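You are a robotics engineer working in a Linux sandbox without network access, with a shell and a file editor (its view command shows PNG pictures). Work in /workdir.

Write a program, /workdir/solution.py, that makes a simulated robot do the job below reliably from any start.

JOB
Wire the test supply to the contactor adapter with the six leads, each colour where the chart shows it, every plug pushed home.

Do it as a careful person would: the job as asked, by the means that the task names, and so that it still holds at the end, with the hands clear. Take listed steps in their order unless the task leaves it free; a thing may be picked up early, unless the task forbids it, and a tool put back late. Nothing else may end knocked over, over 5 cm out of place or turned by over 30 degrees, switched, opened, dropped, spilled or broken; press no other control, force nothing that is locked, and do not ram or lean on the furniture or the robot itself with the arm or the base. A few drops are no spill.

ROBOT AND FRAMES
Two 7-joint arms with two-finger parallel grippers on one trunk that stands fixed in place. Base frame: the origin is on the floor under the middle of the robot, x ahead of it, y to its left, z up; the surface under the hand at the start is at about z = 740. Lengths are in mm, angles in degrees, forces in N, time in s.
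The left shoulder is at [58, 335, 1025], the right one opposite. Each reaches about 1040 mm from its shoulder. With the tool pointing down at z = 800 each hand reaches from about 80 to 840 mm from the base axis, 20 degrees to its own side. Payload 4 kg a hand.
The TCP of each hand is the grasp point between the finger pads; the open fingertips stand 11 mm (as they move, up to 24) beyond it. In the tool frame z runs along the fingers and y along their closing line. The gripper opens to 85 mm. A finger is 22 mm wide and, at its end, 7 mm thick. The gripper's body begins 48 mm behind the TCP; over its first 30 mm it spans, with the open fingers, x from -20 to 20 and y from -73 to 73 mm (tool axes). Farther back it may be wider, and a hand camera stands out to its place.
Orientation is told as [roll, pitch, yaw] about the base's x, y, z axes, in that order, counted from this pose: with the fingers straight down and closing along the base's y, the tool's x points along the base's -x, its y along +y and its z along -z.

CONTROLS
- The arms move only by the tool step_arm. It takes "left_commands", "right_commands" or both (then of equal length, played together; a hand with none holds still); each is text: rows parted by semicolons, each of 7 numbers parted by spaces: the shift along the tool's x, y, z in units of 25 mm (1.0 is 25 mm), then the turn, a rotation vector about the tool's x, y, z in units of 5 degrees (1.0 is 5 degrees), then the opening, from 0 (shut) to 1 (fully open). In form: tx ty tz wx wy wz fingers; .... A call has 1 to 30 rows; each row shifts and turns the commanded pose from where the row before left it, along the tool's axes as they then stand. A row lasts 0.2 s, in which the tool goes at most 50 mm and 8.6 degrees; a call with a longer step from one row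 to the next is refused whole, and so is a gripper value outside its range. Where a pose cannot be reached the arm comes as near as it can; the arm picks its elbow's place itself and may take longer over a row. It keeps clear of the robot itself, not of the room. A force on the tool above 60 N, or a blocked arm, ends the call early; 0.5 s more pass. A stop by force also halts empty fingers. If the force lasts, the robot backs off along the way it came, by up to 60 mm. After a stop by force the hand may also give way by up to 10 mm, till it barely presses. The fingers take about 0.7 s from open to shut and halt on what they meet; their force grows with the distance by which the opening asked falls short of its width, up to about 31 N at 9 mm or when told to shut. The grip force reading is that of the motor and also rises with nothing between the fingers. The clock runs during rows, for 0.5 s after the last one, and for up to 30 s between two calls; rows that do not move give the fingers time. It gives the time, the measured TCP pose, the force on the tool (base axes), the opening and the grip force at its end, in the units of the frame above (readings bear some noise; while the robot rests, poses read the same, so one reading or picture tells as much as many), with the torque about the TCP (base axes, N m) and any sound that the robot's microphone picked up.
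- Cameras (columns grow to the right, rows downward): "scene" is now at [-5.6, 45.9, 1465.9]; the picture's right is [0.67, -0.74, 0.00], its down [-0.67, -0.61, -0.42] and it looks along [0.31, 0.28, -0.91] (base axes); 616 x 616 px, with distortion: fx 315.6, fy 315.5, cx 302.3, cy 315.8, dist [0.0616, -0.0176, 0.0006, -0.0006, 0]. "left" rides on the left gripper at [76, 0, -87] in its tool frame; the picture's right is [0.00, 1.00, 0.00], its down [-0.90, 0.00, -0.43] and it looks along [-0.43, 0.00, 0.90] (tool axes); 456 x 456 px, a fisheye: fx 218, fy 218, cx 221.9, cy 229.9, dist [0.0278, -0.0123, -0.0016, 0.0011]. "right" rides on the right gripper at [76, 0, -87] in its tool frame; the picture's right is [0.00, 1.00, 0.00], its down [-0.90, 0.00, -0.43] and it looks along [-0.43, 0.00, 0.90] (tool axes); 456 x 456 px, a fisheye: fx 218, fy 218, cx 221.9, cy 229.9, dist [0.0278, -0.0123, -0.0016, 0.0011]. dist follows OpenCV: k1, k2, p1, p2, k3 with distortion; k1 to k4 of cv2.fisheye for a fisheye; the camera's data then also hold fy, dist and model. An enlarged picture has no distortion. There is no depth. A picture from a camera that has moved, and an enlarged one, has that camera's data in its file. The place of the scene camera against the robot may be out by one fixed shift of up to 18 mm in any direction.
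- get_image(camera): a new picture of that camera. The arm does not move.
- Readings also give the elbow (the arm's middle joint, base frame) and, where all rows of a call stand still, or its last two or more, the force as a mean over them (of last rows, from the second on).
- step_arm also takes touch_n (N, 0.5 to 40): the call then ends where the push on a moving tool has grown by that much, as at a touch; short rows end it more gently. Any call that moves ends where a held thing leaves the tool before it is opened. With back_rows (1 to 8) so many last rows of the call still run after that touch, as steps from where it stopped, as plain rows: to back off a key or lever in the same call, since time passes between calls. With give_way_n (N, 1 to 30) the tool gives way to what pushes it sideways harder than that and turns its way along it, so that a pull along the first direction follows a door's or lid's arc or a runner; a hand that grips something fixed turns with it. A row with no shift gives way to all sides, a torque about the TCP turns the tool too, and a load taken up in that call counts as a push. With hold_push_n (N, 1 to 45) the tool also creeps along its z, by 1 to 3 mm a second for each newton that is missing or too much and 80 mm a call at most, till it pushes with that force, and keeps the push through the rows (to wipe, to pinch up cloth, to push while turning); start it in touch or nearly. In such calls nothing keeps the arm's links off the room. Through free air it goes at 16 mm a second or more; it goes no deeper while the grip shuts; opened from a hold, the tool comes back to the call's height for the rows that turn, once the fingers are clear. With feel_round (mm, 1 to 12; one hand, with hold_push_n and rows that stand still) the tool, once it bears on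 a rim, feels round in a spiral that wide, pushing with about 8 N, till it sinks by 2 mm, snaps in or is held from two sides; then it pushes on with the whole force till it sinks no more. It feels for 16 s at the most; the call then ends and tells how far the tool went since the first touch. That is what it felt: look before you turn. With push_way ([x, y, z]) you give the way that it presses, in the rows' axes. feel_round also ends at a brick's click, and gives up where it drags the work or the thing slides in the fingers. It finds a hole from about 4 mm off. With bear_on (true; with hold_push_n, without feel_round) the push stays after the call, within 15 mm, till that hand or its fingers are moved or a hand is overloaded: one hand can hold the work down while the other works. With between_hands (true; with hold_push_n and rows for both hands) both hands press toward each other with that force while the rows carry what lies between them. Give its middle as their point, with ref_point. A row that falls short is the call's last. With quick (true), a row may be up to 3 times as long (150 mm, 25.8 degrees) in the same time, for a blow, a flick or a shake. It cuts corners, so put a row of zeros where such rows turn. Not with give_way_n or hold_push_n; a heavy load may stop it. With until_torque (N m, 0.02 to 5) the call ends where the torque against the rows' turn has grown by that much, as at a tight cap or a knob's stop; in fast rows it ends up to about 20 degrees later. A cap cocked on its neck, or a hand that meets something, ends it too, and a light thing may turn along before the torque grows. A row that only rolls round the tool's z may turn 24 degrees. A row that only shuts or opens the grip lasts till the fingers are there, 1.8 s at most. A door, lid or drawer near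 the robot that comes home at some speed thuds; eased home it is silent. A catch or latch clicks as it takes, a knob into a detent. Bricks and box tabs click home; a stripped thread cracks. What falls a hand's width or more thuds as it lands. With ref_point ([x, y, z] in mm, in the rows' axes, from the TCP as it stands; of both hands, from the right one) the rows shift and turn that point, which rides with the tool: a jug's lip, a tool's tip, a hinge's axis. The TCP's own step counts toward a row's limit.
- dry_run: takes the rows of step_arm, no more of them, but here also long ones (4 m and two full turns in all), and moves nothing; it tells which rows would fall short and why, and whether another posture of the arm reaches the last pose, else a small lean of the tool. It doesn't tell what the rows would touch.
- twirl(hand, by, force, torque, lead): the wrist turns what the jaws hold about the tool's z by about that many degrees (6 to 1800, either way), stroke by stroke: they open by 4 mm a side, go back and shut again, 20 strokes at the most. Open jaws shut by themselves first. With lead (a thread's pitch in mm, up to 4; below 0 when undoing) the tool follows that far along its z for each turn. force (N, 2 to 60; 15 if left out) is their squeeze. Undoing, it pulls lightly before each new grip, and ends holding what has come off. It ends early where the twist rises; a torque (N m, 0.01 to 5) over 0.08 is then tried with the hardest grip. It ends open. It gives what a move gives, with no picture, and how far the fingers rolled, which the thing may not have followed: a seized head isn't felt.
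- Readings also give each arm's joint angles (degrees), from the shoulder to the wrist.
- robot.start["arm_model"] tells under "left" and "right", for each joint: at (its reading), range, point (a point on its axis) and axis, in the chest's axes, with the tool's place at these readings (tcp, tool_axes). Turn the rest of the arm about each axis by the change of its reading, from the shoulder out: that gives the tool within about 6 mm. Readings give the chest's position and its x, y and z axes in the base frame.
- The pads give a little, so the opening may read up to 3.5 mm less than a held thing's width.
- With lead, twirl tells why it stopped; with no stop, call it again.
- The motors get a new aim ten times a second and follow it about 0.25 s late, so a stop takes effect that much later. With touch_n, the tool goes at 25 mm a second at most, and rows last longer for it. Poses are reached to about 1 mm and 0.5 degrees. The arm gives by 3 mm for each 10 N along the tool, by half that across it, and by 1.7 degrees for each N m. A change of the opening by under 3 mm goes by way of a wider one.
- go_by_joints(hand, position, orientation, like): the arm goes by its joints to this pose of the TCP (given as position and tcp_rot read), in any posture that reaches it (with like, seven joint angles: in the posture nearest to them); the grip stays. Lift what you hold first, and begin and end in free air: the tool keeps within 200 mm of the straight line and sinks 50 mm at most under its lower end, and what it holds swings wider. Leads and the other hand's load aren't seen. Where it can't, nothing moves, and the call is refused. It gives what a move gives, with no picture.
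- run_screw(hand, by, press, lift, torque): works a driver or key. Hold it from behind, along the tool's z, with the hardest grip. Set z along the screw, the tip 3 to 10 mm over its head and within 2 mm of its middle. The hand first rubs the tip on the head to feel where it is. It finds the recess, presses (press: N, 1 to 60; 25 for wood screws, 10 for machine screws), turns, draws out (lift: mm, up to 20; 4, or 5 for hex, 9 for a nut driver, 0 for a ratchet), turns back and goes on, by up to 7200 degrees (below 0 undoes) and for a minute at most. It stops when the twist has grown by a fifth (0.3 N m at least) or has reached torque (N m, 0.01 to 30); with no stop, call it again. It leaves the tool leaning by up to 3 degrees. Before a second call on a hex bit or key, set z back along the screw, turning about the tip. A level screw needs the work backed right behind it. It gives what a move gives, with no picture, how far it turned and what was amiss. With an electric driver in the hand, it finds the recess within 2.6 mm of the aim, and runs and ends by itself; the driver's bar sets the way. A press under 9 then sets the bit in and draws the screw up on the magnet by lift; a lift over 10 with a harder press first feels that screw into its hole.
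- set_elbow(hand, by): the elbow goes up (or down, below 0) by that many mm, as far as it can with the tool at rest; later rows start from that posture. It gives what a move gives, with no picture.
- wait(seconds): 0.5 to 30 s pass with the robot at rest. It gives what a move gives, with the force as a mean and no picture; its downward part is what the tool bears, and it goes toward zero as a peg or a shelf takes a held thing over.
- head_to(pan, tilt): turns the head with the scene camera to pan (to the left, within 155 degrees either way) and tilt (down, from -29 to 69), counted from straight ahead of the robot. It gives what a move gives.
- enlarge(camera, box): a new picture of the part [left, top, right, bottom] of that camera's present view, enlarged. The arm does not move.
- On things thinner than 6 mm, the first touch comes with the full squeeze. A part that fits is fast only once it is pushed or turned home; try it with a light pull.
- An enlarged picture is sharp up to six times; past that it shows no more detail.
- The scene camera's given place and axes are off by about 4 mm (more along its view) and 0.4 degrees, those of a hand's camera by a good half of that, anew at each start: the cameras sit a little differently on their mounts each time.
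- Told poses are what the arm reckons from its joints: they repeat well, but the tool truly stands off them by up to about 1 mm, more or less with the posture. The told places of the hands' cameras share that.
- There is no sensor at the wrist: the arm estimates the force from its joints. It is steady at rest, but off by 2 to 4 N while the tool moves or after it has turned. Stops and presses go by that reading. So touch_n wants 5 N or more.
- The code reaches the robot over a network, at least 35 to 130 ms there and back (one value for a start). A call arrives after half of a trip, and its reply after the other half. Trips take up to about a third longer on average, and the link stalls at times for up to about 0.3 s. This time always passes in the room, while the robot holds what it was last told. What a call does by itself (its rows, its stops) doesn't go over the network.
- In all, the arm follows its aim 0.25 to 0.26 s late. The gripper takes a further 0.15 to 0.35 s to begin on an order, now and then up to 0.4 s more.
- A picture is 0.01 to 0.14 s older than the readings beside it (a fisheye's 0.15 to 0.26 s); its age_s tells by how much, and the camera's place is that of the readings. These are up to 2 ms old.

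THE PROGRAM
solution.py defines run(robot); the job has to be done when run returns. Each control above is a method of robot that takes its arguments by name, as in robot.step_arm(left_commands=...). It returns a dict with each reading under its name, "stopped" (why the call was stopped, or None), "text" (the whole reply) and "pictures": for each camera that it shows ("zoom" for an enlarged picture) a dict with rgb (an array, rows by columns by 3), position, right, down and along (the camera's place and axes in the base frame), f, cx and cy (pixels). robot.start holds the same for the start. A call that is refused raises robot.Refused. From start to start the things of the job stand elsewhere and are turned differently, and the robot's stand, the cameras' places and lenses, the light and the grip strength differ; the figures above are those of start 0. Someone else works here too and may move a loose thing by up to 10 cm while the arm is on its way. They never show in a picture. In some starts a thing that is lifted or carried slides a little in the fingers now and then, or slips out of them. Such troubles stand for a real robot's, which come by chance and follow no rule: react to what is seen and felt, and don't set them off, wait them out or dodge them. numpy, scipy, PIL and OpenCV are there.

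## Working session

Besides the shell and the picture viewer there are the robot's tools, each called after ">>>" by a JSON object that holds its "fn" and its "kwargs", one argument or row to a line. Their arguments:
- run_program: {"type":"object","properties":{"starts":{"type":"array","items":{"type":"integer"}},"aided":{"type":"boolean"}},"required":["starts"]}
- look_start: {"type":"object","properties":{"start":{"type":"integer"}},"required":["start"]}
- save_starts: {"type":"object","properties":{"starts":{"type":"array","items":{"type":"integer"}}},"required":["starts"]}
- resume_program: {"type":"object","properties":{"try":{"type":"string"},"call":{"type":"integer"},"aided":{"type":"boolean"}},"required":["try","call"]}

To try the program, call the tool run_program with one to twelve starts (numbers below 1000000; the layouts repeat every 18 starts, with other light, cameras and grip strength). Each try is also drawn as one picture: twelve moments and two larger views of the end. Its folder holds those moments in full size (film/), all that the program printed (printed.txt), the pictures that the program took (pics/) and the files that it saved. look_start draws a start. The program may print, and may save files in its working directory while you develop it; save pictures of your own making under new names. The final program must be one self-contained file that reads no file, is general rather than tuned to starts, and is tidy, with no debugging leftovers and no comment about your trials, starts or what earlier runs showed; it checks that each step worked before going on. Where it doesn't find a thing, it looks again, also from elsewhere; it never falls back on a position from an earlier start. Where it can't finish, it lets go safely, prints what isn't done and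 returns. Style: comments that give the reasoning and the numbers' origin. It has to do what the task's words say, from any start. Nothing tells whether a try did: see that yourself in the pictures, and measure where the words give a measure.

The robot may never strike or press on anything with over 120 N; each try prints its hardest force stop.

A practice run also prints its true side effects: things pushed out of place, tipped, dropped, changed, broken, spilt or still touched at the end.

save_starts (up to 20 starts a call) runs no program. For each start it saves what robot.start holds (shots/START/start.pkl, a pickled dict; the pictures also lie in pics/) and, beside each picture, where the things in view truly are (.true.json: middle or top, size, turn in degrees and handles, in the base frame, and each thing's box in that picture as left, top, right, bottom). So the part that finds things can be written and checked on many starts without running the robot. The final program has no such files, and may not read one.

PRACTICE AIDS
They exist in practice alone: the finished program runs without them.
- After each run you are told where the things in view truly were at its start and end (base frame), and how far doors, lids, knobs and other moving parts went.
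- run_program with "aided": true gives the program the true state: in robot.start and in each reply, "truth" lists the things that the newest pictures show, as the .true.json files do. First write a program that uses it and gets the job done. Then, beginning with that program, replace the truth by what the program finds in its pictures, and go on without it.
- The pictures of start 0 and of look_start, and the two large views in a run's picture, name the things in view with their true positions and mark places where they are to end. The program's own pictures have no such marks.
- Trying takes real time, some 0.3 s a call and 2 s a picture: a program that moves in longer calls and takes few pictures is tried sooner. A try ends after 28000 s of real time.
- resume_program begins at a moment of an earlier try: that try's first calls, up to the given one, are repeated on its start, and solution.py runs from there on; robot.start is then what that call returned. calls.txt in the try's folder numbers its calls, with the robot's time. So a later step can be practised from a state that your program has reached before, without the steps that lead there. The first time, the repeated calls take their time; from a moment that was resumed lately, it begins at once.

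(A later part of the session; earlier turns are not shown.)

```bash
cd /workdir; cat src/p5_plug.py src/p6_plan.py
```

```text
# --------------------------------------------------------------------------- plugs

# Each lead's colour as log(red / green), log(blue / green) and the log of its brightness
# against the light surfaces around it.
COLOURS = {"red": (0.88, -0.08, -0.65), "green": (-0.72, -0.49, -0.55), "blue": (-0.39, 0.49, -0.5),
           "brown": (0.28, -0.24, -0.7), "grey": (-0.02, 0.02, -0.2), "black": (-0.01, 0.0, -1.1)}
TABLE_TINT = (-0.14, -0.10)
# Along a plug from its tip: the pin ends at 14, the 13 mm thick body at 48, the sleeve at 58.
PIN, BODY_MIDDLE, PLUG_LENGTH, BODY_RADIUS = 14.0, 31.0, 58.0, 6.5


def _plug_outline():
    """Rows of (distance from the tip, radius, angle round the axis, taper).  Angles 0 and 180 are
    the flanks; points at other angles lie on the rim of an end face."""
    rows = []
    for angle in (0, 180):
        rows += [(s, 1.8, angle, 0) for s in (3, 6, 9)]
        rows += [(s, BODY_RADIUS, angle, 0) for s in np.linspace(17, 44, 16)]
        rows += [(s, 5.0 + (48 - s) / 2, angle, -0.5) for s in (46, 47)]
        rows += [(s, 2.7 + (58 - s) * 0.11, angle, -0.11) for s in (50.5, 52.5, 54.5, 56.5)]
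    rows += [(PIN, 5.2, -angle, 0) for angle in np.linspace(35, 145, 9)]
    rows += [(-0.3, 0.9, -angle, 0) for angle in (75, 90, 105)]
    rows += [(48, 5.0, angle, 0) for angle in (25, 31, 149, 155)]
    rows += [(PLUG_LENGTH, 2.7, angle, 0) for angle in (32, 148)]
    return np.array(rows, float)


PLUG_OUTLINE = _plug_outline()
ON_RIM = PLUG_OUTLINE[:, 2] % 180 != 0
# (distance from the tip, distance from the axis) of spots that show the plug's colour, and that do not
PLUG_INSIDE = np.array([(17, 3.5), (23, 4), (33, 3), (44, 3.5), (51, 1.5), (56, 0.5)])
PLUG_OUTSIDE = np.array([(9, 4), (19, 8.5), (31, 8.5), (43, 8.5), (52, 5.5), (58, 4.5)])


class Plug:
    """The middle of a plug's body, and its axis from the pin toward the cable."""

    def __init__(self, middle, axis):
        self.middle, self.axis = np.array(middle, float), unit(axis)

    def at(self, from_tip):
        return self.middle + np.multiply.outer(np.subtract(from_tip, BODY_MIDDLE), self.axis)

    def covers(self, point):
        return np.linalg.norm(self.at(np.arange(PIN, PLUG_LENGTH)) - point, axis=1).min() < 10

    def seen_from(self, eye):
        """The line of sight, the way across the plug in the picture, and the way through it that
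        points toward the cable in the picture."""
        sight = unit(self.middle - eye)
        across = unit(np.cross(self.axis, sight))
        return sight, across, np.cross(self.axis, across) * np.copysign(1, sight @ self.axis)

    def outline(self, eye):
        _, across, through = self.seen_from(eye)
        s, radius, angle, taper = (column[:, None] for column in PLUG_OUTLINE.T)
        centres = self.at(s[:, 0])
        through = through * np.sign(((centres - eye) @ self.axis) * ((self.middle - eye) @ self.axis))[:, None]
        cos, sin = np.cos(np.radians(angle)), np.sin(np.radians(angle))
        outward = cos * across + sin * through
        return centres + radius * outward, np.where(ON_RIM[:, None], cos * through - sin * across,
                                                    self.axis + taper * outward)


def tints(log_colours, light):
    """Colours in the terms of COLOURS."""
    red, green, blue = np.moveaxis(log_colours, -1, 0)
    return np.stack([red - green, blue - green, (red + green + blue) / 3 - light], -1)


def unlikeness(tint, colour):
    """How far tints are from a lead's colour; shade and gloss vary a tint by about 1 on this scale."""
    wanted = np.array(COLOURS[colour])
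    hue, strength = unit(wanted[:2]), np.linalg.norm(wanted[:2])
    off = tint - wanted
    return np.sqrt((off[..., :2] @ hue / (0.08 + 0.3 * strength)) ** 2
                   + (off[..., :2] @ [-hue[1], hue[0]] / (0.08 + 0.1 * strength)) ** 2 + (off[..., 2] / 0.55) ** 2)


def off_table(tint, table):
    """How sure it is (0 to 1) that tints are neither the table's nor a shadow on it."""
    apart = np.maximum(np.linalg.norm((tint - table)[..., :2], axis=-1) / 0.06, (table[2] - tint[..., 2]) / 0.6)
    return 1 - 1 / (1 + apart ** 4)


def likeness(tint, colour, table=None):
    """How sure it is (0 to 1) that tints are a lead's."""
    alike = 1 / (1 + (unlikeness(tint, colour) / 1.8) ** 4)
    return np.float32(alike if table is None else alike * off_table(tint, table))


def match_plug(view, colour, guesses, reach, shown=None, table=None):
    """Slide each guess over the picture by up to `reach` (one value, or sideways and up) to where its
    outline and colour fit best; gives (score, plug), the best first."""
    shown = np.ones(len(ON_RIM), bool) if shown is None else shown
    scale = view.scale_at(np.mean([guess.middle for guess in guesses], 0))
    shrink = min(1.0, 1.6 / scale)                   # 1.6 pixels a mm are enough here
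    image = cv2.resize(view.log_colours(0.5 * scale), None, fx=shrink, fy=shrink)
    tint = tints(image, np.percentile(image.mean(2), 75))
    alike = cv2.blur(likeness(tint, colour, table), (3, 3))
    down, right = np.gradient(np.float32(tint * [2, 2, 1]), axis=(0, 1))
    edges = [np.tanh(np.linalg.norm(np.cos(a) * right + np.sin(a) * down, axis=2) / 0.06).astype(np.float32)
             for a in np.arange(8) * np.pi / 8]
    edges = [edges[k] - 0.5 * edges[k - 4] for k in range(8)]        # an edge the other way speaks against it
    half = (np.broadcast_to(reach, 2) * scale * shrink).astype(int)

    def window(chart, uv):
        return cv2.getRectSubPix(chart, (2 * half + 1).tolist(), tuple((uv + 0.5) * shrink - 0.5))

    found = []
    for guess in guesses:
        uv, across = edge_lines(view, *guess.outline(view.place))
        ways = np.round(np.arctan2(across[:, 1], across[:, 0]) / (np.pi / 8)).astype(int) % 8
        flank = np.array([1, -1])[:, None, None] * guess.seen_from(view.place)[1]
        inside, outside = (view.pixels(guess.at(spots[:, 0]) + spots[:, 1:] * flank).reshape(-1, 2)
                           for spots in (PLUG_INSIDE, PLUG_OUTSIDE))
        score = (np.mean([window(edges[k], p) for k, p in zip(ways[shown], uv[shown])], 0).clip(0)
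                 * np.mean([window(alike, p) for p in inside], 0)
                 * (1 - 0.6 * np.mean([window(alike, p) for p in outside], 0)))
        row, column = np.unravel_index(score.argmax(), score.shape)
        slide = view.axes[:, :2] @ ([column, row] - half) / (shrink * view.scale_at(guess.middle))
        found.append((score[row, column], Plug(guess.middle + slide, guess.axis)))
    return sorted(found, key=lambda f: -f[0])


def fit_plug(view, matches, ways, leans, shown=None):
    """Refine matches and give the best with its merit, 1 for a flawless one.

    `ways` and `leans` are the likely changes of a plug's middle and of its axis.
    """
    shown = np.ones(len(ON_RIM), bool) if shown is None else shown
    fits = []
    for score, plug in matches:
        def changed(changes):
            return Plug(plug.middle + changes[:len(ways)] @ ways, plug.axis + changes[len(ways):] @ leans)

        changes, support = fit_outline(view, lambda c: [part[shown] for part in changed(c).outline(view.place)],
                                       np.ones(len(ways) + len(leans)), (1.5, 1.0, 0.6, 0.4))
        fits.append((changed(changes), support * np.sqrt(score)))
    return max(fits, key=lambda fit: fit[1])


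def find_hanging_plug(view, colour, expected, reach):
    """A plug that hangs pin down within `reach` of a point."""
    sight, across, through = Plug(expected, UP).seen_from(view.place)
    far = np.linalg.norm(expected - view.place)
    guesses = [Plug(expected + deeper * sight, UP + lean * across)
               for deeper in np.arange(-reach, reach + 1, 0.05 * far) for lean in np.arange(-0.3, 0.31, 0.06)]
    matches = match_plug(view, colour, guesses, reach)[:4]
    sight = unit(matches[0][1].middle - view.place)
    return fit_plug(view, matches, np.array([2 * across, 2 * UP, 8 * sight]), 0.05 * np.array([across, through]))


def find_held_plug(view, colour, expected):
    """The plug between a hand's pads, which keep its axis square to their closing line."""
    sight, across, through = expected.seen_from(view.place)
    # The plug dents the pads, so its flanks do not show where they touch.
    shown = ON_RIM | (np.abs(PLUG_OUTLINE[:, 0] - 35) > 10)
    guesses = [Plug(expected.middle + deeper * sight, expected.axis) for deeper in np.arange(-21, 16, 3.0)]
    return fit_plug(view, match_plug(view, colour, guesses, (6, 14), shown),
                    np.array([2 * across, 2 * expected.axis, 4 * sight]),
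                    np.array([0.005 * across, 0.1 * through]), shown)


def plug_rise(view, colour, socket):
    """How far a plug stands above its seat in a socket, or infinity if it is not there."""
    seated = Plug(socket + (BODY_MIDDLE - PIN) * UP, UP)
    sight, across, _ = seated.seen_from(view.place)
    matches = match_plug(view, colour, [seated], 9)
    plug, _ = fit_plug(view, matches, np.array([across, UP]), 0.02 * np.array([across]))
    _, aside, rise = np.linalg.solve(np.column_stack([sight, across, UP]), plug.middle - seated.middle)
    # A plug behind cables still scores about 0.2; a cable alone can, too, but seldom right over the socket.
    return rise if matches[0][0] > 0.17 and abs(aside) < 4 else np.inf


def table_map(view, middle, reach):
    """A level grid about a point, its tints and the table's tint, which is the most common one."""
    grid = level_grid(middle, reach, 1.0)
    colours = view.sample(grid, view.log_colours(0.7 * view.scale_at(middle)))
    tint = tints(colours, np.percentile(colours.mean(2), 75))
    some = tint[::5, ::5][view.shows(grid[::5, ::5]) & (tint[::5, ::5, 2] > -0.5)]
    # The boxes' grey can fill as much of a picture as the table, but is less green.
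    greenish = some[np.abs(some[:, :2] - TABLE_TINT).max(1) < 0.08]
    return grid, tint, np.median(greenish, 0) if len(greenish) else np.array([*TABLE_TINT, 0])


def find_lying_plugs(view, colour, near, reach, height=TABLE_Z):
    """The plugs of one lead that lie within `reach` of a point, the clearest first (two at most).

    Each carries `clutter`: the share of a finger's room to its right and left that something else takes up.
    """
    grid, tint, table = table_map(view, np.array([*near[:2], height + BODY_RADIUS]), reach)
    thick = cv2.blur(likeness(tint, colour, table) * view.shows(grid, 8), (9, 9))
    slim = thick - cv2.blur(thick, (41, 41))
    colours = view.log_colours()
    light = np.percentile(view.sample(grid[::5, ::5], colours).mean(2), 75)
    found = []
    for spot in peaks(slim, 14, 8):
        if slim[spot] < 0.3 or any(merit > 0.6 and plug.covers(grid[spot]) for merit, plug in found):
            continue
        guesses = [Plug(grid[spot], level(heading)) for heading in np.arange(0, 360, 7.5)]
        matches = [(score, Plug(view.onto(plug.middle, grid[spot][2]), plug.axis))
                   for score, plug in match_plug(view, colour, guesses, 16, table=table)[:2]]
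        if matches[0][0] < 0.2:
            continue
        plug, merit = fit_plug(view, matches, 2 * np.eye(3)[:2], 0.06 * np.cross([UP], matches[0][1].axis))
        merit = max(merit, matches[0][0] - 0.1)      # in a soft picture a grey plug has hardly a sharp edge
        strips = np.outer(np.arange(-21, 22), np.cross(UP, plug.axis))[:, None] + plug.at(np.arange(18, 45, 2))
        strips = tints(view.sample(strips, colours), light)
        own = np.median(strips[17:-17], (0, 1))
        if merit > 0.35 and min(COLOURS, key=lambda name: unlikeness(own, name)) == colour:
            plug.clutter = off_table(np.stack([strips[:12], strips[-12:]]), table).mean((1, 2))
            found.append((merit, plug))
    found = [plug for _, plug in sorted(found, key=lambda f: -f[0])]
    return found[:1] + [plug for plug in found[1:] if not found[0].covers(plug.middle)][:1]


def read_chart(view, bench):
    """The colour of each socket's disc on the chart, {hand: six colours}, or None.

    The chart shows both boxes from above, so its two rows of six discs are the two rows of sockets.
    """
    flat = level_grid(np.zeros(3), 280, 1.0)[130:-130]
    grid = bench.chart_foot - flat[..., :1] * bench.axes[1] + (150 - flat[..., 1:2]) * bench.chart_up
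    colours = view.sample(grid, view.log_colours())
    spokes = level(np.arange(0, 360, 15.0))[:, :2]
    # A disc is about 30 mm across; its lettering and its wire spoil the contrast on a few spokes.
    discs = np.max([np.sort([(moved(colours, (radius + 2.5) * spoke) - moved(colours, (radius - 2) * spoke)).mean(2)
                             for spoke in spokes], 0)[4] for radius in (13, 14.5, 16)], 0)
    spots = np.array(peaks(discs, 30, 12))
    if discs[tuple(spots.T)].min() < 0.08:
        return None
    rows = spots[spots[:, 0].argsort()].reshape(2, 6, 2)
    rows = np.take_along_axis(rows, rows[..., 1:].argsort(1), 1)
    if np.ptp(rows[..., 0], axis=1).max() > 50 or np.ptp(rows[0, :, 1] - rows[1, :, 1]) > 30:
        return None
    wiring = {}
    for hand, box in zip(HANDS, (rows[:, :3], rows[:, 3:])):
        seen = []
        for spot in box.reshape(-1, 2):
            ink, paper = (np.median(colours[tuple(np.clip(np.round(spot + radius * spokes).astype(int), 0,
                                                          np.array(discs.shape) - 1).T)], 0) for radius in (11.5, 20))
            seen.append(tints(ink - paper, 0))
        cost = np.array([[unlikeness(tint, colour) for colour in COLOURS] for tint in seen])
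        pairs = optimize.linear_sum_assignment(cost)       # each box takes each colour once
        if cost[pairs].max() > 3:
            return None
        wiring[hand] = [list(COLOURS)[i] for i in pairs[1]]
    return wiring


# --------------------------------------------------------------------------- where the hands work

# How a hand holds a plug: as taken off the table, ready for a socket, or meant so but badly.
FLAT, UPRIGHT, ASKEW = "flat", "upright", "askew"
# An upright plug is held with the hand leaning by TILT, the least at which the cable passes the
# hand's back, and GRIP_AT from its tip, which leaves the pads 11 mm above the box when it is home.
TILT, GRIP_AT = 40.0, 40.0
# For each way of holding one plug: the hand's tilt that sends the cable out clear of it, and how
# far ahead of and below the hand the other plug's grip point then hangs.
HANGING = {FLAT: (30.0, 73.0, 305.0), UPRIGHT: (18.0, 42.0, 286.0), ASKEW: (18.0, 42.0, 286.0)}


class Stance:
    """One hand's poses at the station: the place in front of the boxes where plugs are taken out
    of the air.  It has one heading for that, and one for holding the lead up for the other hand."""

    def __init__(self, station, outward, low_heading, high_heading):
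        def at(heading, back, up, tilt):
            return pose(station - back * level(heading) + up * UP, heading, tilt)

        self.catching = at(low_heading, 0, 0, TILT)
        self.watching = at(low_heading, 36, 10, TILT)
        self.waiting = at(low_heading, 85, 30, TILT)
        self.holding = {how: at(high_heading, ahead, below, tilt) for how, (tilt, ahead, below) in HANGING.items()}
        self.overlooking = shifted(at(low_heading, 0, 160, 35), 70 * outward)
        # Where the hands pass each other; leaning so, the cable between them sags away from them.
        self.abreast = shifted(at((low_heading + high_heading) / 2, 55, 150, 22), 68 * outward)


def choose_station(arms, bench, rolls):
    """The station and both hands' stances, such that the arms are at ease and keep clear of each other."""
    options, front = [], min(bench.local(panel.middle)[0] for panel in bench.panels.values())
    for left in (-100, -50, 0, 50, 100):
        # So high that the hands see a plug against the boxes' white tops, not the adapter's grey front.
        station, stances = bench.point(front - 110, left, 58), {hand: [] for hand in HANDS}
        for hand, swing, more in itertools.product(HANDS, range(0, 71, 10), (0, 15)):
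            arm, roll, heading = arms[hand], rolls[hand], bench.heading - SIDE[hand] * swing
            stance = Stance(station, SIDE[hand] * bench.axes[1], heading, heading - SIDE[hand] * more)
            strains, balls = zip(*(arm.easiest(p, roll) for p in (
                stance.watching, stance.abreast, stance.holding[FLAT], stance.holding[UPRIGHT])))
            if max(strains) < STRAIN_LIMIT:
                # On the way down the wrist comes near to straight, which no single pose shows.
                down = arm.track(arm.easy_postures(stance.abreast, roll),
                                 path_through([stance.abreast, stance.catching]))[1][-1]
                cost = np.sort(down)[:5].mean() + max(strains) + (swing / 60) ** 2 + more / 40
                stances[hand].append((cost, stance, balls[0], balls[1], np.vstack(balls[2:])))
        for a, b in itertools.product(*stances.values()):
            gap = min(gap_between(mine, yours) for mine, yours in zip(a[2:], b[:1:-1]))
            options.append((a[0] + b[0] + max(0, 65 - gap) / 8 + (left / 120) ** 2, station, a[1], b[1]))
    if not options:
        raise Trouble("the arms cannot both reach the place in front of the boxes")
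    _, station, *stances = min(options, key=lambda option: option[0])
    return station, dict(zip(HANDS, stances))


class Approaches:
    """What each heading of the hand costs at each socket, given the plugs that stand around it."""

    SWINGS = np.arange(-68, 69, 4.0)

    def __init__(self, arms, bench):
        self.strain, self.gap, self.gap_to = {}, {}, {}
        sockets = list(itertools.product(HANDS, range(6)))
        for hand, index in sockets:
            panel = bench.panels[hand]
            poses = np.array([pose(panel.sockets[index] + (GRIP_AT - PIN) * UP, panel.heading + swing, TILT)
                              for swing in self.SWINGS])
            balls = hand_balls(tcp_of(poses), tool_axes(poses))
            self.gap[hand, index] = bench.gap(balls)
            self.gap_to[hand, index] = {other: bench.plug_gap(balls, *other) for other in sockets}
            for roll in (1, -1):
                # A hand may have to lean 6 degrees more, and best comes a little from its own side.
                strains = [arms[hand].easiest(p + [0, 0, 30, 0, 6], roll)[0] for p in poses]
                self.strain[hand, index, roll] = strains + ((self.SWINGS + 12 * SIDE[hand]) / 40) ** 2
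        # The last joint's stops lie where the camera faces the shoulder, which is near all poses with
        # an upright plug.  Each arm keeps to one side of the stops for the whole job.
        self.rolls = {hand: min((1, -1), key=lambda roll: sum(
            np.minimum(self.strain[hand, index, roll], STRAIN_LIMIT).mean() for index in range(6))) for hand in HANDS}

    def best(self, socket, filled):
        """The cost and the heading (from the panel's) of the best approach."""
        gap = np.min([self.gap[socket]] + [self.gap_to[socket][other] for other in filled if other != socket], 0)
        cost = self.strain[(*socket, self.rolls[socket[0]])] + (np.maximum(0, 10 - gap) / 4) ** 2
        return cost.min(), self.SWINGS[cost.argmin()]

    def order(self, wiring):
        """The order of the colours in which seated plugs are least in the way."""
        def cost(colours):
            sockets = [(hand, wiring[hand].index(colour)) for colour in colours for hand in HANDS]
            return sum(self.best(socket, sockets[:k])[0] for k, socket in enumerate(sockets))

        return min(itertools.permutations(COLOURS), key=cost)


def lying_grips(plug, bench, filled):
    """Poses that take a lying plug from above, each with the gap that the hand then has to the things
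    around.  The camera is over the pin, so that the cable leaves by the hand's free side."""
    # The finger on a crowded side keeps close to the plug: 3.5 of its 5 mm of play may go.
    middle = plug.middle - 3.5 * np.tanh(4 * np.diff(plug.clutter)) * np.cross(UP, plug.axis)
    for tilt in (0, -12, -24, -36, 15, 30):
        # The pads' lowest corner passes the plug's axis by 4.5 mm, 2 mm clear of the table.
        lowest = (PAD_END - GRIP[2]) * np.cos(np.radians(tilt)) + PAD_HALF * abs(np.sin(np.radians(tilt)))
        grip = pose(middle + (lowest - 4.5) * UP, heading_of(plug.axis), tilt)
        balls = hand_balls(tcp_of(grip), tool_axes(grip))
        balls[:, 2] = np.maximum(balls[:, 2], middle[2] + balls[:, 3] + 12)   # what it lies on is no obstacle
        yield grip, bench.gap(balls, filled)
```

```bash
cd /workdir; sed -n 1,340p src/p7_job.py
```

```text
# --------------------------------------------------------------------------- the job

BOX = {"left": "supply", "right": "adapter"}
MISHAPS = 10         # so many steps may fail with one lead before it is given up


def attempt(step, *arguments):
    """Run a step; tells whether it worked, and prints why not."""
    try:
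        step(*arguments)
    except Trouble as trouble:
        print(f"Setback: {trouble}.")
        return False
    return True


class Job:
    def __init__(self, robot):
        self.body = Body(robot)
        self.bench = self.wiring = self.station = self.stances = self.approaches = None
        self.rests = {}
        self.first_sight = None  # the scene camera's picture of the bare boxes, and the panels in it
        self.surveyed = {}       # hand: its panel as the scene camera last saw it
        self.scene_errors = {}   # hand: how far from that its own camera finds the panel
        self.sighted = set()     # the hands that have measured their panel from close by
        self.filled = set()      # (hand, index) of the sockets that hold a plug
        self.lying = {}          # colour: its plugs as last seen on the table
        self.in_hand = {}        # hand: its upright plug in the tool frame

    def socket_of(self, hand, colour):
        return hand, self.wiring[hand].index(colour)

    # Looking around

    def survey(self):
        """Find the boxes, read the chart and plan where the hands will work."""
        body = self.body
        view, first_pan = body.lenses["scene"], body.reading["head pan, tilt"][0]
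        for pan in (0, 40, -40, None):
            for guess in spot_panels(view)[:2]:
                self.choose_rests(guess.middle)
                self.rest(*HANDS)
                close = body.zoom("scene", guess.middle, 260)
                panels = find_panels(close, guess.middle)
                if panels:
                    self.bench, self.first_sight = Bench(panels), (close, panels)
                    self.surveyed = dict(self.bench.panels)
                    self.wiring = read_chart(body.zoom("scene", self.bench.point(160, 0, 100), 260), self.bench)
                if self.wiring:
                    self.plan()
                    return
            if pan is not None:
                view = body.look_toward(first_pan + pan)
        raise Trouble("the boxes or the chart were not found")

    def plan(self):
        self.body.room_gap = self.room_gap
        self.choose_rests(self.bench.middle)
        self.approaches = Approaches(self.body.arms, self.bench)
        self.station, self.stances = choose_station(self.body.arms, self.bench, self.approaches.rolls)

    def choose_rests(self, work):
        """At rest a hand is beside the work and so high that it hides nothing from the scene camera."""
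        for hand, side in SIDE.items():
            aside = np.clip(side * work[1] + 440, 330, 700)
            place = np.array([420 - 0.35 * (aside - 330), side * aside, 1170])
            # With the camera facing away from the shoulder, the last joint is in the middle of its range.
            self.rests[hand] = pose(place, heading_of(self.body.arms[hand].shoulder - place), 0)

    def follow_boxes(self):
        """With the hands at rest, see whether a box has been shifted: they stand loose."""
        (before, panels), view = self.first_sight, self.body.zoom("scene", self.bench.middle, 260)
        for hand, panel in zip(HANDS, panels):
            now = follow_panel(before, view, panel, SIDE[hand])
            if now and np.abs(now.sockets - self.surveyed[hand].sockets).max() > 5:
                self.surveyed[hand] = now
                self.bench.panels[hand] = Panel(now.middle + self.scene_errors.get(hand, 0), now.heading)
                self.sighted.discard(hand)
                self.plan()

    def find_lead(self, colour):
        """Look for a lead with the scene camera: where it was last seen, then all over the bench."""
        places = [self.bench.point(-190, left, -45) for left in (-10, -250, 230)]
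        if self.lying.get(colour):
            places.insert(0, self.lying[colour][0].middle)
        searches = [(place, TABLE_Z) for place in places] + [(self.bench.middle, SOCKET_Z)]
        searches += [(self.bench.point(back, left, -45), TABLE_Z)
                     for back, left in ((-150, 110), (-150, -130), (-150, 450), (-30, 330), (-30, -300))]
        found = []
        for place, height in searches:
            view = self.body.zoom("scene", place, 170)
            plugs = find_lying_plugs(view, colour, place, 200, height)
            found += [plug for plug in plugs if not any(known.covers(plug.middle) for known in found)]
            if len(plugs) == 2 or len(found) >= 2:
                return plugs if len(plugs) == 2 else found[:2]
        if not found:
            self.body.look_toward(heading_of(self.bench.middle))
            raise Trouble(f"the {colour} lead was not found")
        return found

    # Getting about

    def is_at(self, hand, goal):
        return np.abs(change_between(self.body.aim[hand], goal)).max() < 4

    def room_gap(self, hand, balls):
        """The gap between an arm's balls and the things on the bench, or a lead that hangs from the other."""
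        gap, other = self.bench.gap(balls, self.filled), OTHER[hand]
        if list(self.body.holds) == [other] and self.is_at(other, self.stances[other].holding[self.body.holds[other]]):
            gap = np.minimum(gap, gap_between(balls, rod(self.station - 30 * UP, self.station + 240 * UP, 20, 10)))
        return gap

    def rest(self, *hands):
        """Take empty hands up and out of the way."""
        body = self.body
        for hand in sorted(hands, key=lambda h: -body.aim[h][2]):
            if body.aim[hand][2] < 900:      # among plugs and cables
                self.get_clear(hand)
            for tries in itertools.count():
                if self.is_at(hand, self.rests[hand]):
                    break
                try:
                    body.reach(hand, self.rests[hand], stray=np.inf if tries else STRAY)
                except NoWay:
                    if tries == 4:
                        raise
                    self.withdraw(hand, 80, [UP] if tries > 1 and body.aim[hand][2] < 1100 else None)

    def get_clear(self, hand):
        """Take an empty hand out from among the cables, feeling for a snag.

        A cable that has fallen over a knuckle wedges behind it when the hand rises.  It slides off
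        when it pulls across the hand: so the hand stays low, stands upright and goes back and aside,
        farther than a loop reaches (140 mm), before it rises.
        """
        body, bench = self.body, self.bench
        if bench.local(body.aim[hand][:3])[0] < bench.local(self.station)[0] + 55:     # not over the boxes
            self.withdraw(hand, 70, touch_n=6)
            return
        self.withdraw(hand, 32, [k * UP - level(body.aim[hand][3]) for k in (0.15, 1.2)], touch_n=8)
        start = body.aim[hand]
        front = start[:3] - np.clip(bench.local(start[:3])[0] + 110, 60, 90) * bench.axes[0]
        for side, least_tilt in ((1, 0), (0.3, -16), (1 if body.holds else -1, 0), (0, 40)):
            aside = 85 * side * SIDE[hand] * bench.axes[1]
            tilt = min(range(least_tilt, 41, 8), key=lambda t: t / 16 + body.arms[hand].easiest(
                pose(front + aside + 50 * UP, start[3], t), self.approaches.rolls[hand])[0])    # as the reach allows
            goals = [pose(front + share * aside + up * UP, start[3], tilt) for up in (0, 25, 50) for share in (1, 0.6)]
            rising = [UP + aside / 200, UP + aside / 200 - 0.4 * bench.axes[0], UP - 0.5 * bench.axes[0]]
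            if self.take_freest(hand, goals, touch_n=6) and self.withdraw(hand, 110, rising, touch_n=6):
                return
            body.glide({hand: start}, touch_n=8)
        self.withdraw(hand, 150, [UP])       # pulled straight up, a plug comes out before its box is dragged

    def take_freest(self, hand, goals, **options):
        """Move a hand straight to the first of some goals, unless the way to another is freer."""
        body = self.body
        gaps = [body.room_gap(hand, hand_balls(tcp_of(goal), tool_axes(goal))) for goal in goals]
        costs = [body.cost_of([{hand: goal}]) + k / 2 + max(0, min(25, max(gaps) - 10) - gaps[k])
                 for k, goal in enumerate(goals)]
        return body.glide({hand: goals[np.argmin(costs)]}, 0.6, **options)

    def withdraw(self, hand, distance, ways=None, **options):
        """Move a hand back from where it is, by the first of some ways unless another is freer."""
        body = self.body
        back, out = -tool_axes(body.aim[hand])[:, 2], unit(self.rests[hand][:3] + UP - body.aim[hand][:3])
        ways = ways or (back + UP, UP, out + UP, out, out * [1, 1, 0.01])
        # Near the shoulder a leaning hand folds the elbow to its stop, so it may also stand up.
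        return self.take_freest(hand, [shifted(body.aim[hand], distance * unit(way)) * [1, 1, 1, 1, lean]
                                       for way in ways for lean in (1, 1 - distance / 160)], **options)

    def travel(self, hand, goal, then, roll=0):
        """Bring an empty hand to a pose; by way of a place above it if there is no direct way."""
        body = self.body
        try:
            body.reach(hand, goal, then, roll)
        except NoWay:
            halfway = change_between(goal, self.rests[hand]) / 2
            vias = [goal + halfway * [1, 1, 1, 0, 1], shifted(goal, 120 * UP), goal + halfway, self.rests[hand]]
            costs = [next(body.ways_to(hand, via, [goal, *then], roll))[0] for via in vias]
            body.reach(hand, vias[np.argmin(costs)], [goal, *then] if min(costs) < STRAIN_LIMIT else (), roll)
            body.reach(hand, goal, then, roll)

    def carry(self, *moves):
        """Straight moves of both hands while they hold the lead."""
        body = self.body
        for done, goals in enumerate(moves):
            try:
                body.prepare(*moves[done:])
                body.glide(goals, ease=0.5)
            except NoWay:        # then one after the other, first the hand whose move slackens the lead
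                for hand in sorted(goals, key=lambda h: np.linalg.norm((goals[h] - body.aim[OTHER[h]])[:3])):
                    body.reach(hand, goals[hand], (), self.approaches.rolls[hand], stray=50)

    # Poses at the sockets

    def over_socket(self, hand, colour, up, back=0.0, tilt=TILT):
        """The pose that holds an upright plug's tip `up` over its socket."""
        socket, panel = self.socket_of(hand, colour), self.bench.panels[hand]
        heading = panel.heading + self.approaches.best(socket, self.filled)[1]
        return pose(panel.sockets[socket[1]] + (GRIP_AT + up) * UP - back * level(heading), heading, tilt)

    def spread(self, hand, colour):
        """Over the boxes, above the cables that are in, and clear of the other arm at its socket.

        As far as the arm's reach allows, the plug leans toward the chart, so that the cable falls
        that way and leaves the sockets in front free.
        """
        arms, rolls, other = self.body.arms, self.approaches.rolls, OTHER[hand]
        over = {h: self.over_socket(h, colour, 125, 35) for h in HANDS}
        missing = max(0, 210 - np.linalg.norm(over["left"][:3] - over["right"][:3]))
        place = over[hand][:3] + SIDE[hand] * missing / 2 * self.bench.axes[1]
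        at_socket = arms[other].easiest(self.over_socket(other, colour, 0), rolls[other])[1]

        def cost(option):
            strain, balls = arms[hand].easiest(option, rolls[hand])
            return (strain + max(0, 70 - gap_between(balls, at_socket)) / 10
                    + (option[4] + abs(option[3] - over[hand][3]) / 2) / 10)

        return min((pose(place, over[hand][3] + swing, tilt)
                    for swing in range(-30, 31, 10) for tilt in (15, 22, 29, 36)), key=cost)

    # Taking up a lead

    def lift_off(self, hand, free_plug):
        """The pose that holds a flat plug with the cable nearly taut, as straight over the other's tip
        as the arm can come."""
        arm, home = self.body.arms[hand], self.stances[hand].holding[FLAT]
        home = shifted(home, (free_plug.middle[2] - 20 - self.station[2]) * UP)
        out = (free_plug.at(0) - self.station) * [1, 1, 0]
        return next((p for p in (shifted(home, share * out) for share in np.linspace(1, 0.2, 9))
                     if max(arm.easiest(shifted(p, up * UP), self.approaches.rolls[hand])[0] for up in (0, 90)) < 3), home)

    def choose_plug(self, plugs, hands):
        """The hand and plug for the easiest pick, with its pose and the lead's other plug."""
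        options = []
        for hand, (plug, other) in itertools.product(hands, zip(plugs, plugs[::-1])):
            arm = self.body.arms[hand]
            own_side = SIDE[hand] * (plug.middle - self.station) @ self.bench.axes[1]
            for grip, gap in lying_grips(plug, self.bench, self.filled):
                strain = max(arm.easiest(p)[0] for p in (grip, shifted(grip, 130 * UP)))
                options.append((strain + 12 * plug.clutter.mean() + (max(0, 16 - gap) / 4) ** 2
                                + abs(grip[4]) / 24 - own_side / 150, gap, hand, plug, grip, other))
        _, gap, *choice = min(options, key=lambda option: option[0])
        if gap < -4:
            raise Trouble("there is no room for the hand beside the plugs")
        return choice

    def pick_up(self, colour):
        """Take a lead off the table by one plug and let the other hang at the station."""
        body = self.body
        self.lying[colour] = self.find_lead(colour)
        hand, plug, grip, other = self.choose_plug(self.lying[colour], HANDS)
        body.opening[hand] = AJAR
        # The lead may be moved meanwhile, so the hand looks twice on its way down.
        for height, reach in ((130, 140), (45, 75)):
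            self.travel(hand, shifted(grip, height * UP), [grip])
            plugs = find_lying_plugs(body.zoom(hand, plug.middle, reach), colour, plug.middle, reach,
                                     TABLE_Z if plug.middle[2] < SOCKET_Z else SOCKET_Z)
            if height == 45:
                other = next((p for p in plugs if not p.covers(plug.middle)), other)
                plugs = [p for p in plugs if p.covers(plug.middle) and p.axis @ plug.axis > 0.9]
            if not plugs:
                raise Trouble(f"the {colour} plug is not where it was seen")
            _, plug, grip, second = self.choose_plug(plugs, [hand])
            other = other if second is plug else second
        body.count_from_here(hand)
        body.glide({hand: shifted(grip, 16 * UP)}, 0.4)
        if not body.glide({hand: grip}, 0.8, touch_n=8) and body.pose(hand)[2] > grip[2] + 3.5:
            body.nudge(hand, -3.5 * UP)          # bearing on it, the opening fingers wipe it aside
            body.set_fingers(hand, 48)
            raise Trouble(f"the fingers met something beside the {colour} plug")
        body.grip(hand, FLAT)
        body.nudge(hand, 110 * UP, 1.0, ease=0.5)
        start, holding = self.lift_off(hand, other), self.stances[hand].holding[FLAT]
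        body.reach(hand, start, [shifted(start, 90 * UP)], self.approaches.rolls[hand], stray=70)
        self.draw(hand, shifted(start, 90 * UP))
        body.prepare({hand: holding})
        body.glide({hand: holding}, 3.2, ease=1)

    def grip_seated(self, hand, colour, higher=0.0):
        """Take hold of a plug in its socket.  Others may hide it, so the fingers tell whether it is there."""
        body = self.body
        body.opening[hand] = AJAR
        grip = self.over_socket(hand, colour, higher - PIN)
        self.travel(hand, self.over_socket(hand, colour, 70, 70), [grip], self.approaches.rolls[hand])
        body.glide({hand: self.over_socket(hand, colour, 25, 30)}, 0.8, rest=1)
        body.count_from_here(hand)
        body.glide({hand: grip}, 1.0)
        try:
            self.grip_in_socket(hand)
        except EmptyHand:
            self.filled.discard(self.socket_of(hand, colour))
            raise

    def grip_in_socket(self, hand):
        """Shut on a plug that cannot give way, and go where it draws the hand: a side load jams the pin."""
        before = self.body.pose(hand)
        self.body.grip(hand, UPRIGHT)
        self.body.nudge(hand, (self.body.pose(hand) - before)[:3] * [1.2, 1.2, 0])

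    def pull_out(self, hand, colour):
        """Take a seated plug out again, so that its partner can hang at the station."""
        body = self.body
        for holder in list(body.holds):
            self.draw(holder, self.spread(holder, colour))
        self.rest(hand)
        self.grip_seated(hand, colour)
        self.filled.discard(self.socket_of(hand, colour))
        body.nudge(hand, 50 * UP, 1.2, rest=2)
        self.sight_held(hand, colour, fresh=True)
        self.draw(hand, self.spread(hand, colour) if len(body.holds) == 2 else self.over_socket(hand, colour, 90, 35))

    def draw(self, hand, goal):
        """Move a hand with a lead at 25 mm/s, feeling for a snag.  So slowly, a lying plug also
        stands up and leaves the table without a swing."""
        body, start = self.body, self.body.aim[hand][:3]
        if not body.glide({hand: goal}, min(5.0, np.linalg.norm(goal[:3] - start) / 25), touch_n=7):
            back = start - body.aim[hand][:3]
            body.nudge(hand, back * 30 / max(30, np.linalg.norm(back)), 0.6)
            self.put_down()
            raise Trouble("the lead snagged")

    def raise_lead(self, hand):
        """Bring the only hand that holds the lead to where the free plug hangs at the station."""
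        body, goal = self.body, self.stances[hand].holding[self.body.holds[hand]]
        if self.is_at(hand, goal):
            return
        self.rest(OTHER[hand])
        # By way of a higher place, since the free plug may lie among the seated ones.
        roll = self.approaches.rolls[hand]
        high = next((p for p in (shifted(goal, up * UP) for up in (50, 35, 20))
                     if body.arms[hand].easiest(p, roll)[0] < 3), goal)
        try:
            body.prepare({hand: high}, {hand: goal})
        except NoWay:
            body.reach(hand, high, [goal], roll, stray=70)
        self.draw(hand, high)
        body.glide({hand: goal}, 2.2, ease=1)

    def put_down(self):
```

```bash
cd /workdir; sed -n 340,660p src/p7_job.py; cat src/p8_run.py
```

```text
    def put_down(self):
        """Lay the lead on the table under the station and let go."""
        body = self.body
        *lower, hand = sorted(body.holds, key=lambda h: body.aim[h][2])
        for other in lower:
            body.let_go(other)
        above = self.stances[hand].abreast
        try:
            self.rest(OTHER[hand])
            if self.bench.local(body.aim[hand][:3])[0] > self.bench.local(self.station)[0]:
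                # From over the boxes, where the lead's other end may be fast, it goes low and gently.
                body.glide({hand: shifted(above, -70 * UP)}, touch_n=7)
            else:
                body.reach(hand, above, stray=60)
        finally:             # even from the wrong place, the lead is lowered rather than dropped
            if hand in body.holds:
                body.nudge(hand, (TABLE_Z + 45 - body.aim[hand][2]) * UP, touch_n=8)
                body.let_go(hand, 40)

    # Taking a plug out of the air

    def sight_hanging(self, hand, colour, expected, reach):
        """Where to grip the hanging plug, or None."""
        for wider in (reach, 85):
            middle = expected + (BODY_MIDDLE - GRIP_AT) * UP
            plug, merit = find_hanging_plug(self.body.zoom(hand, middle, wider + 32), colour, middle, wider)
            if merit > 0.38:
                return plug.at(GRIP_AT)
        return None

    def sight_held(self, hand, colour, fresh=False):
        """The plug in a hand as its camera sees it now, and that picture."""
        tcp, axes = self.body.tool(hand)
        if fresh:
            self.in_hand[hand] = Plug(GRIP + (BODY_MIDDLE - GRIP_AT) * UP @ axes, UP @ axes)
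        expected = Plug(tcp + axes @ self.in_hand[hand].middle, axes @ (self.in_hand[hand].axis * [1, 0, 1]))
        view = self.body.zoom(hand, expected.at(24), 47)
        plug, merit = find_held_plug(view, colour, expected)
        # One picture gives the lean toward the camera only to about 3 degrees, so it is averaged.
        plug = Plug(plug.middle, plug.axis + expected.axis * (not fresh)) if merit > 0.33 else expected
        self.in_hand[hand] = Plug((plug.middle - tcp) @ axes, plug.axis @ axes)
        return plug, view

    def check_grip(self, hand, colour):
        """An upright plug must sit well in the pads and stand out far enough to go home."""
        plug, axes = self.in_hand[hand], tool_axes(pose((0, 0, 0), 0, TILT))
        ahead, _, above = axes @ (plug.at(GRIP_AT) - GRIP)
        if not (-11 < ahead < 8 and -7 < above < 6 and abs((axes @ plug.axis)[0]) < np.sin(np.radians(14))):
            self.body.holds[hand] = ASKEW
            raise Trouble(f"the {colour} plug sits askew in the {hand} hand")

    def catch(self, hand, colour):
        """Take the plug that hangs in front of, or between, a hand's open fingers."""
        body, stance, seen = self.body, self.stances[hand], []
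        for _ in range(9):
            expected = np.mean(seen[-3:], 0) if seen else self.station
            place = self.sight_hanging(hand, colour, expected, 25 if seen else 40)
            if place is None:
                if self.is_at(hand, stance.watching):
                    raise Trouble(f"the free {colour} plug does not hang at the station")
                body.opening[hand], seen = 70, []        # a finger may hide it
                body.glide({hand: stance.watching}, 1.0, rest=3)
                continue
            if seen and np.linalg.norm(place - body.pose(hand)[:3]) < 3.5:
                break
            seen.append(place)           # a swinging plug is awaited in the middle of its swing
            body.count_from_here(hand)
            body.glide({hand: pose(np.mean(seen[-3:], 0), *stance.catching[3:])}, 0.6, ease=0.5, rest=1)
        body.grip(hand, UPRIGHT)
        self.sight_held(hand, colour, fresh=True)
        self.check_grip(hand, colour)

    def catch_free_plug(self, colour):
        (holder,) = self.body.holds
        hand, stance = OTHER[holder], self.stances[OTHER[holder]]
        self.raise_lead(holder)
        self.body.set_fingers(hand, 55)
        self.travel(hand, stance.waiting, [stance.watching, stance.catching], self.approaches.rolls[hand])
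        self.body.glide({hand: stance.watching}, 0.6)
        self.catch(hand, colour)

    def take_anew(self, hand, colour):
        """Let a hand's plug hang from the other hand, and take it again upright."""
        body, stances, other = self.body, self.stances, OTHER[hand]
        moves = [{h: stances[h].abreast for h in HANDS}] if body.aim[hand][2] > body.aim[other][2] - 200 else []
        # A flat plug lies across the hand: its cable end has to come under the other hand.
        low = stances[hand].catching
        self.carry(*moves, {other: stances[other].holding[body.holds[other]],
                            hand: shifted(low, -14 * (body.holds[hand] == FLAT) * level(low[3]))})
        body.let_go(hand, 48)
        self.catch(hand, colour)

    # Plugging in

    def sight_panel(self, hand):
        """Correct a panel's place with its hand's camera."""
        panel = self.bench.panels[hand]
        free = 6 - sum(owner == hand for owner, _ in self.filled)
        # With few sockets free the search stays under half their spacing, lest one be taken for the next.
        panel, rings = fit_panel(self.body.zoom(hand, panel.middle, 95), panel, 34 if free == 6 else 19)
        if rings >= 0.5 * free:
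            self.bench.panels[hand] = panel
            self.scene_errors.setdefault(hand, panel.middle - self.surveyed[hand].middle)
            self.sighted.add(hand)
        elif free == 6:
            raise Trouble(f"the {BOX[hand]}'s sockets are not where they were seen")

    def line_up(self, hand, colour):
        """Bring the plug upright with its tip 4 mm over the socket; gives the tip's height, and
        whether any socket showed where it should."""
        body, index = self.body, self.socket_of(hand, colour)[1]
        for look in range(4):
            plug, view = self.sight_held(hand, colour)
            self.check_grip(hand, colour)
            panel, rings = fit_panel(view, self.bench.panels[hand], 3)
            if look and rings > 0.6:
                self.bench.panels[hand] = panel
            goal = body.pose(hand)
            lean = np.degrees(np.arcsin(plug.axis @ level(goal[3])))
            if abs(lean) > 4:            # a picture gives the lean to about 2.5 degrees
                goal[4] = np.clip(goal[4] + lean, TILT - 8, TILT + 8)
            tip = tcp_of(goal) + tool_axes(goal) @ self.in_hand[hand].at(0)
            miss = self.bench.panels[hand].sockets[index] + 4 * UP - tip
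            goal = shifted(goal, miss)
            body.count_from_here(hand)
            body.glide({hand: goal}, 0.2 + np.linalg.norm(miss) / 70, rest=1)
            if np.linalg.norm(miss) < 2:
                break
        return 4 + body.pose(hand)[2] - goal[2], rings > 0.6

    def press(self, hand, depth):
        """Tell the hand to go down, then take the load off.

        The leaning hand gives by 0.55 mm for each newton, so going 10 mm too far presses with 18 N.
        """
        body = self.body
        slack = body.aim[hand][2] - body.pose(hand)[2]
        body.nudge(hand, -depth * UP, depth / 20)
        body.nudge(hand, (body.pose(hand)[2] + slack - body.aim[hand][2]) * UP)

    def find_hole(self, hand, colour):
        """Get the pin a few mm into its socket; gives the hand's height with the tip on the rim."""
        body = self.body
        for _ in range(3):
            height, in_place = self.line_up(hand, colour)
            rim = body.pose(hand)[2] - height
            self.press(hand, height + 6)         # the first 8 mm take 3 N; a pin that missed stays on the rim
            if rim - body.pose(hand)[2] < 2.8:
                body.play({hand: np.zeros((3, 6))}, hold_push_n=14, feel_round=4,
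                          push_way=(-UP @ body.told[hand][1]).tolist())
                body.count_from_here(hand)
                body.check_holds()
            if rim - body.pose(hand)[2] >= 2.8:
                return rim
            body.nudge(hand, 10 * UP, rest=1)
            if not in_place:
                break
        else:
            body.holds[hand] = ASKEW
        self.sighted.discard(hand)
        raise Trouble(f"the {colour} plug did not enter the {BOX[hand]}")

    def plug_in(self, hand, colour):
        body, before = self.body, self.body.snapped

        def home():
            return body.snapped > before

        try:
            rim = self.find_hole(hand, colour)
            for again in range(4):
                if again and not home():
                    # A plug held askew stops short; set free, it stands up straight in its socket.
                    body.let_go(hand)
                    self.grip_in_socket(hand)
                if not home():       # the last 6 mm take 10 N
                    self.press(hand, np.clip(PIN - rim + body.pose(hand)[2], 0, PIN) + 10 + again)
            if not home():
                body.holds[hand] = ASKEW
                raise Trouble(f"the {colour} plug did not snap home in the {BOX[hand]}")
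        except Trouble:
            if hand in body.holds:
                body.nudge(hand, 40 * UP, 1.0)
            elif home():
                self.filled.add(self.socket_of(hand, colour))
            raise
        self.filled.add(self.socket_of(hand, colour))
        self.leave_plug(hand)

    def leave_plug(self, hand):
        self.body.let_go(hand)
        self.rest(hand)

    def carry_over(self, colour):
        """Take both upright plugs from the station to over the boxes."""
        moves = [{hand: self.spread(hand, colour) for hand in HANDS}]
        if abs(self.body.aim["left"][2] - self.body.aim["right"][2]) > 200:
            moves.insert(0, {hand: self.stances[hand].abreast for hand in HANDS})
        self.carry(*moves)

    def connect(self, hand, colour):
        """From over the boxes, seat a hand's plug and take the hand away."""
        if hand not in self.sighted:
            self.sight_panel(hand)
        near = {hand: self.over_socket(hand, colour, 35)}
        self.body.prepare(near, {hand: self.over_socket(hand, colour, -PIN)})
        self.body.glide(near, ease=0.5)
        self.plug_in(hand, colour)

    # The whole job

    def next_step(self, colour):
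        """Whatever brings a lead nearer to its sockets from the state that it is in."""
        body = self.body
        seated = [hand for hand in HANDS if self.socket_of(hand, colour) in self.filled]
        unready = [hand for hand, how in body.holds.items() if how != UPRIGHT]
        if not body.holds:
            self.rest(*HANDS)
            self.follow_boxes()
        if seated and body.holds and not unready:
            self.connect(OTHER[seated[0]], colour)
        elif seated:
            self.pull_out(seated[0], colour)
        elif not body.holds:
            self.pick_up(colour)
        elif len(body.holds) == 1:
            self.catch_free_plug(colour)
        elif unready:
            self.take_anew(min(unready, key=lambda hand: body.aim[hand][2]), colour)
        else:
            self.carry_over(colour)
            self.connect("right", colour)

    def is_wired(self, colour):
        return all(self.socket_of(hand, colour) in self.filled for hand in HANDS)

    def wire(self, colour):
        """Take one lead from wherever it is to both its sockets; it ends with empty hands."""
        body, mishaps, stuck = self.body, 0, 0
        for _ in range(5 * MISHAPS):
            if self.is_wired(colour) or mishaps == MISHAPS:
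                break
            holds = dict(body.holds)
            # A step that has failed twice without changing anything will not work from here.
            worked = attempt(self.put_down) if stuck >= 2 and holds else attempt(self.next_step, colour)
            mishaps += not worked
            stuck = 0 if worked or holds != body.holds else stuck + 1
        if body.holds and not attempt(self.put_down):
            for hand in list(body.holds):
                body.let_go(hand)

    def measure_rises(self, camera, rises):
        """Add to each plug's list how far above the others a camera sees it."""
        if camera in HANDS:
            self.travel(camera, self.stances[camera].overlooking, (), self.approaches.rolls[camera])
        panels = self.bench.panels if camera in HANDS else self.surveyed
        view = self.body.zoom(camera, np.mean([panel.middle for panel in panels.values()], 0) + 25 * UP, 150)
        seen = [plug_rise(view, self.wiring[hand][index], panels[hand].sockets[index]) for hand, index in rises]
        for socket, rise in zip(rises, seen):
            rises[socket].append(rise - np.median([0, *filter(np.isfinite, seen)]))

    def inspect(self):
        """Look at the seated plugs and press the doubtful ones again; gives the sockets where that failed.

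        A picture gives a rise to about 1 mm unless something hides the plug, so one view of it
        in its seat clears a plug, except while a pop is unexplained.
        """
        body, rises = self.body, {socket: [] for socket in self.filled}

        def doubtful(socket):
            if body.snapped < len(self.filled):
                return max(rises[socket]) > 2
            return np.abs(rises[socket]).min() > 4

        if attempt(self.rest, *HANDS):
            attempt(self.follow_boxes)
        self.measure_rises("scene", rises)
        for hand in HANDS:
            if body.snapped < len(self.filled) or any(map(doubtful, rises)):
                attempt(self.measure_rises, hand, rises)
                attempt(self.rest, hand)
        return {socket for socket in sorted(rises, key=lambda s: -np.clip(rises[s], 0, 9).sum())
                if doubtful(socket) and not attempt(self.push_home, *socket)}

    def push_home(self, hand, index):
        """Press a plug once more, held so high that its whole pin could still go in."""
        body, before = self.body, self.body.snapped
        try:
            self.grip_seated(hand, self.wiring[hand][index], 5)
            for _ in range(4):
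                height = body.pose(hand)[2]
                self.press(hand, 12)
                if body.snapped > before or height - body.pose(hand)[2] < 1.5:
                    break
                body.let_go(hand)
                self.grip_in_socket(hand)
        finally:
            self.leave_plug(hand)

    def wire_all(self):
        """Wire the leads, and inspect them after any pop and at the end; gives the sockets that are
        not in order."""
        body, failures = self.body, dict.fromkeys(self.approaches.order(self.wiring), 0)

        def to_do():
            return [colour for colour, count in failures.items() if count < 3 and not self.is_wired(colour)]

        for _ in range(8):
            body.snapped = len(self.filled)
            while to_do() and body.snapped >= len(self.filled):
                colour = min(to_do(), key=failures.get)
                self.wire(colour)
                failures[colour] += not self.is_wired(colour)
            failed = self.inspect()
            if not (failed or to_do() or body.snapped < len(self.filled)):
                break
        attempt(self.rest, *HANDS)
        return sorted(failed | set(itertools.product(HANDS, range(6))) - self.filled)


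def run(robot):
    job = Job(robot)
    if not attempt(job.survey):
        print("Not done: no lead is wired.")
        return
    faults = job.wire_all()
    for hand, index in faults:
        print(f"Not done: the {job.wiring[hand][index]} plug is not known to be home in the {BOX[hand]}.")
    if not faults:
        print("All twelve plugs snapped home and stand where the chart shows them.")
```

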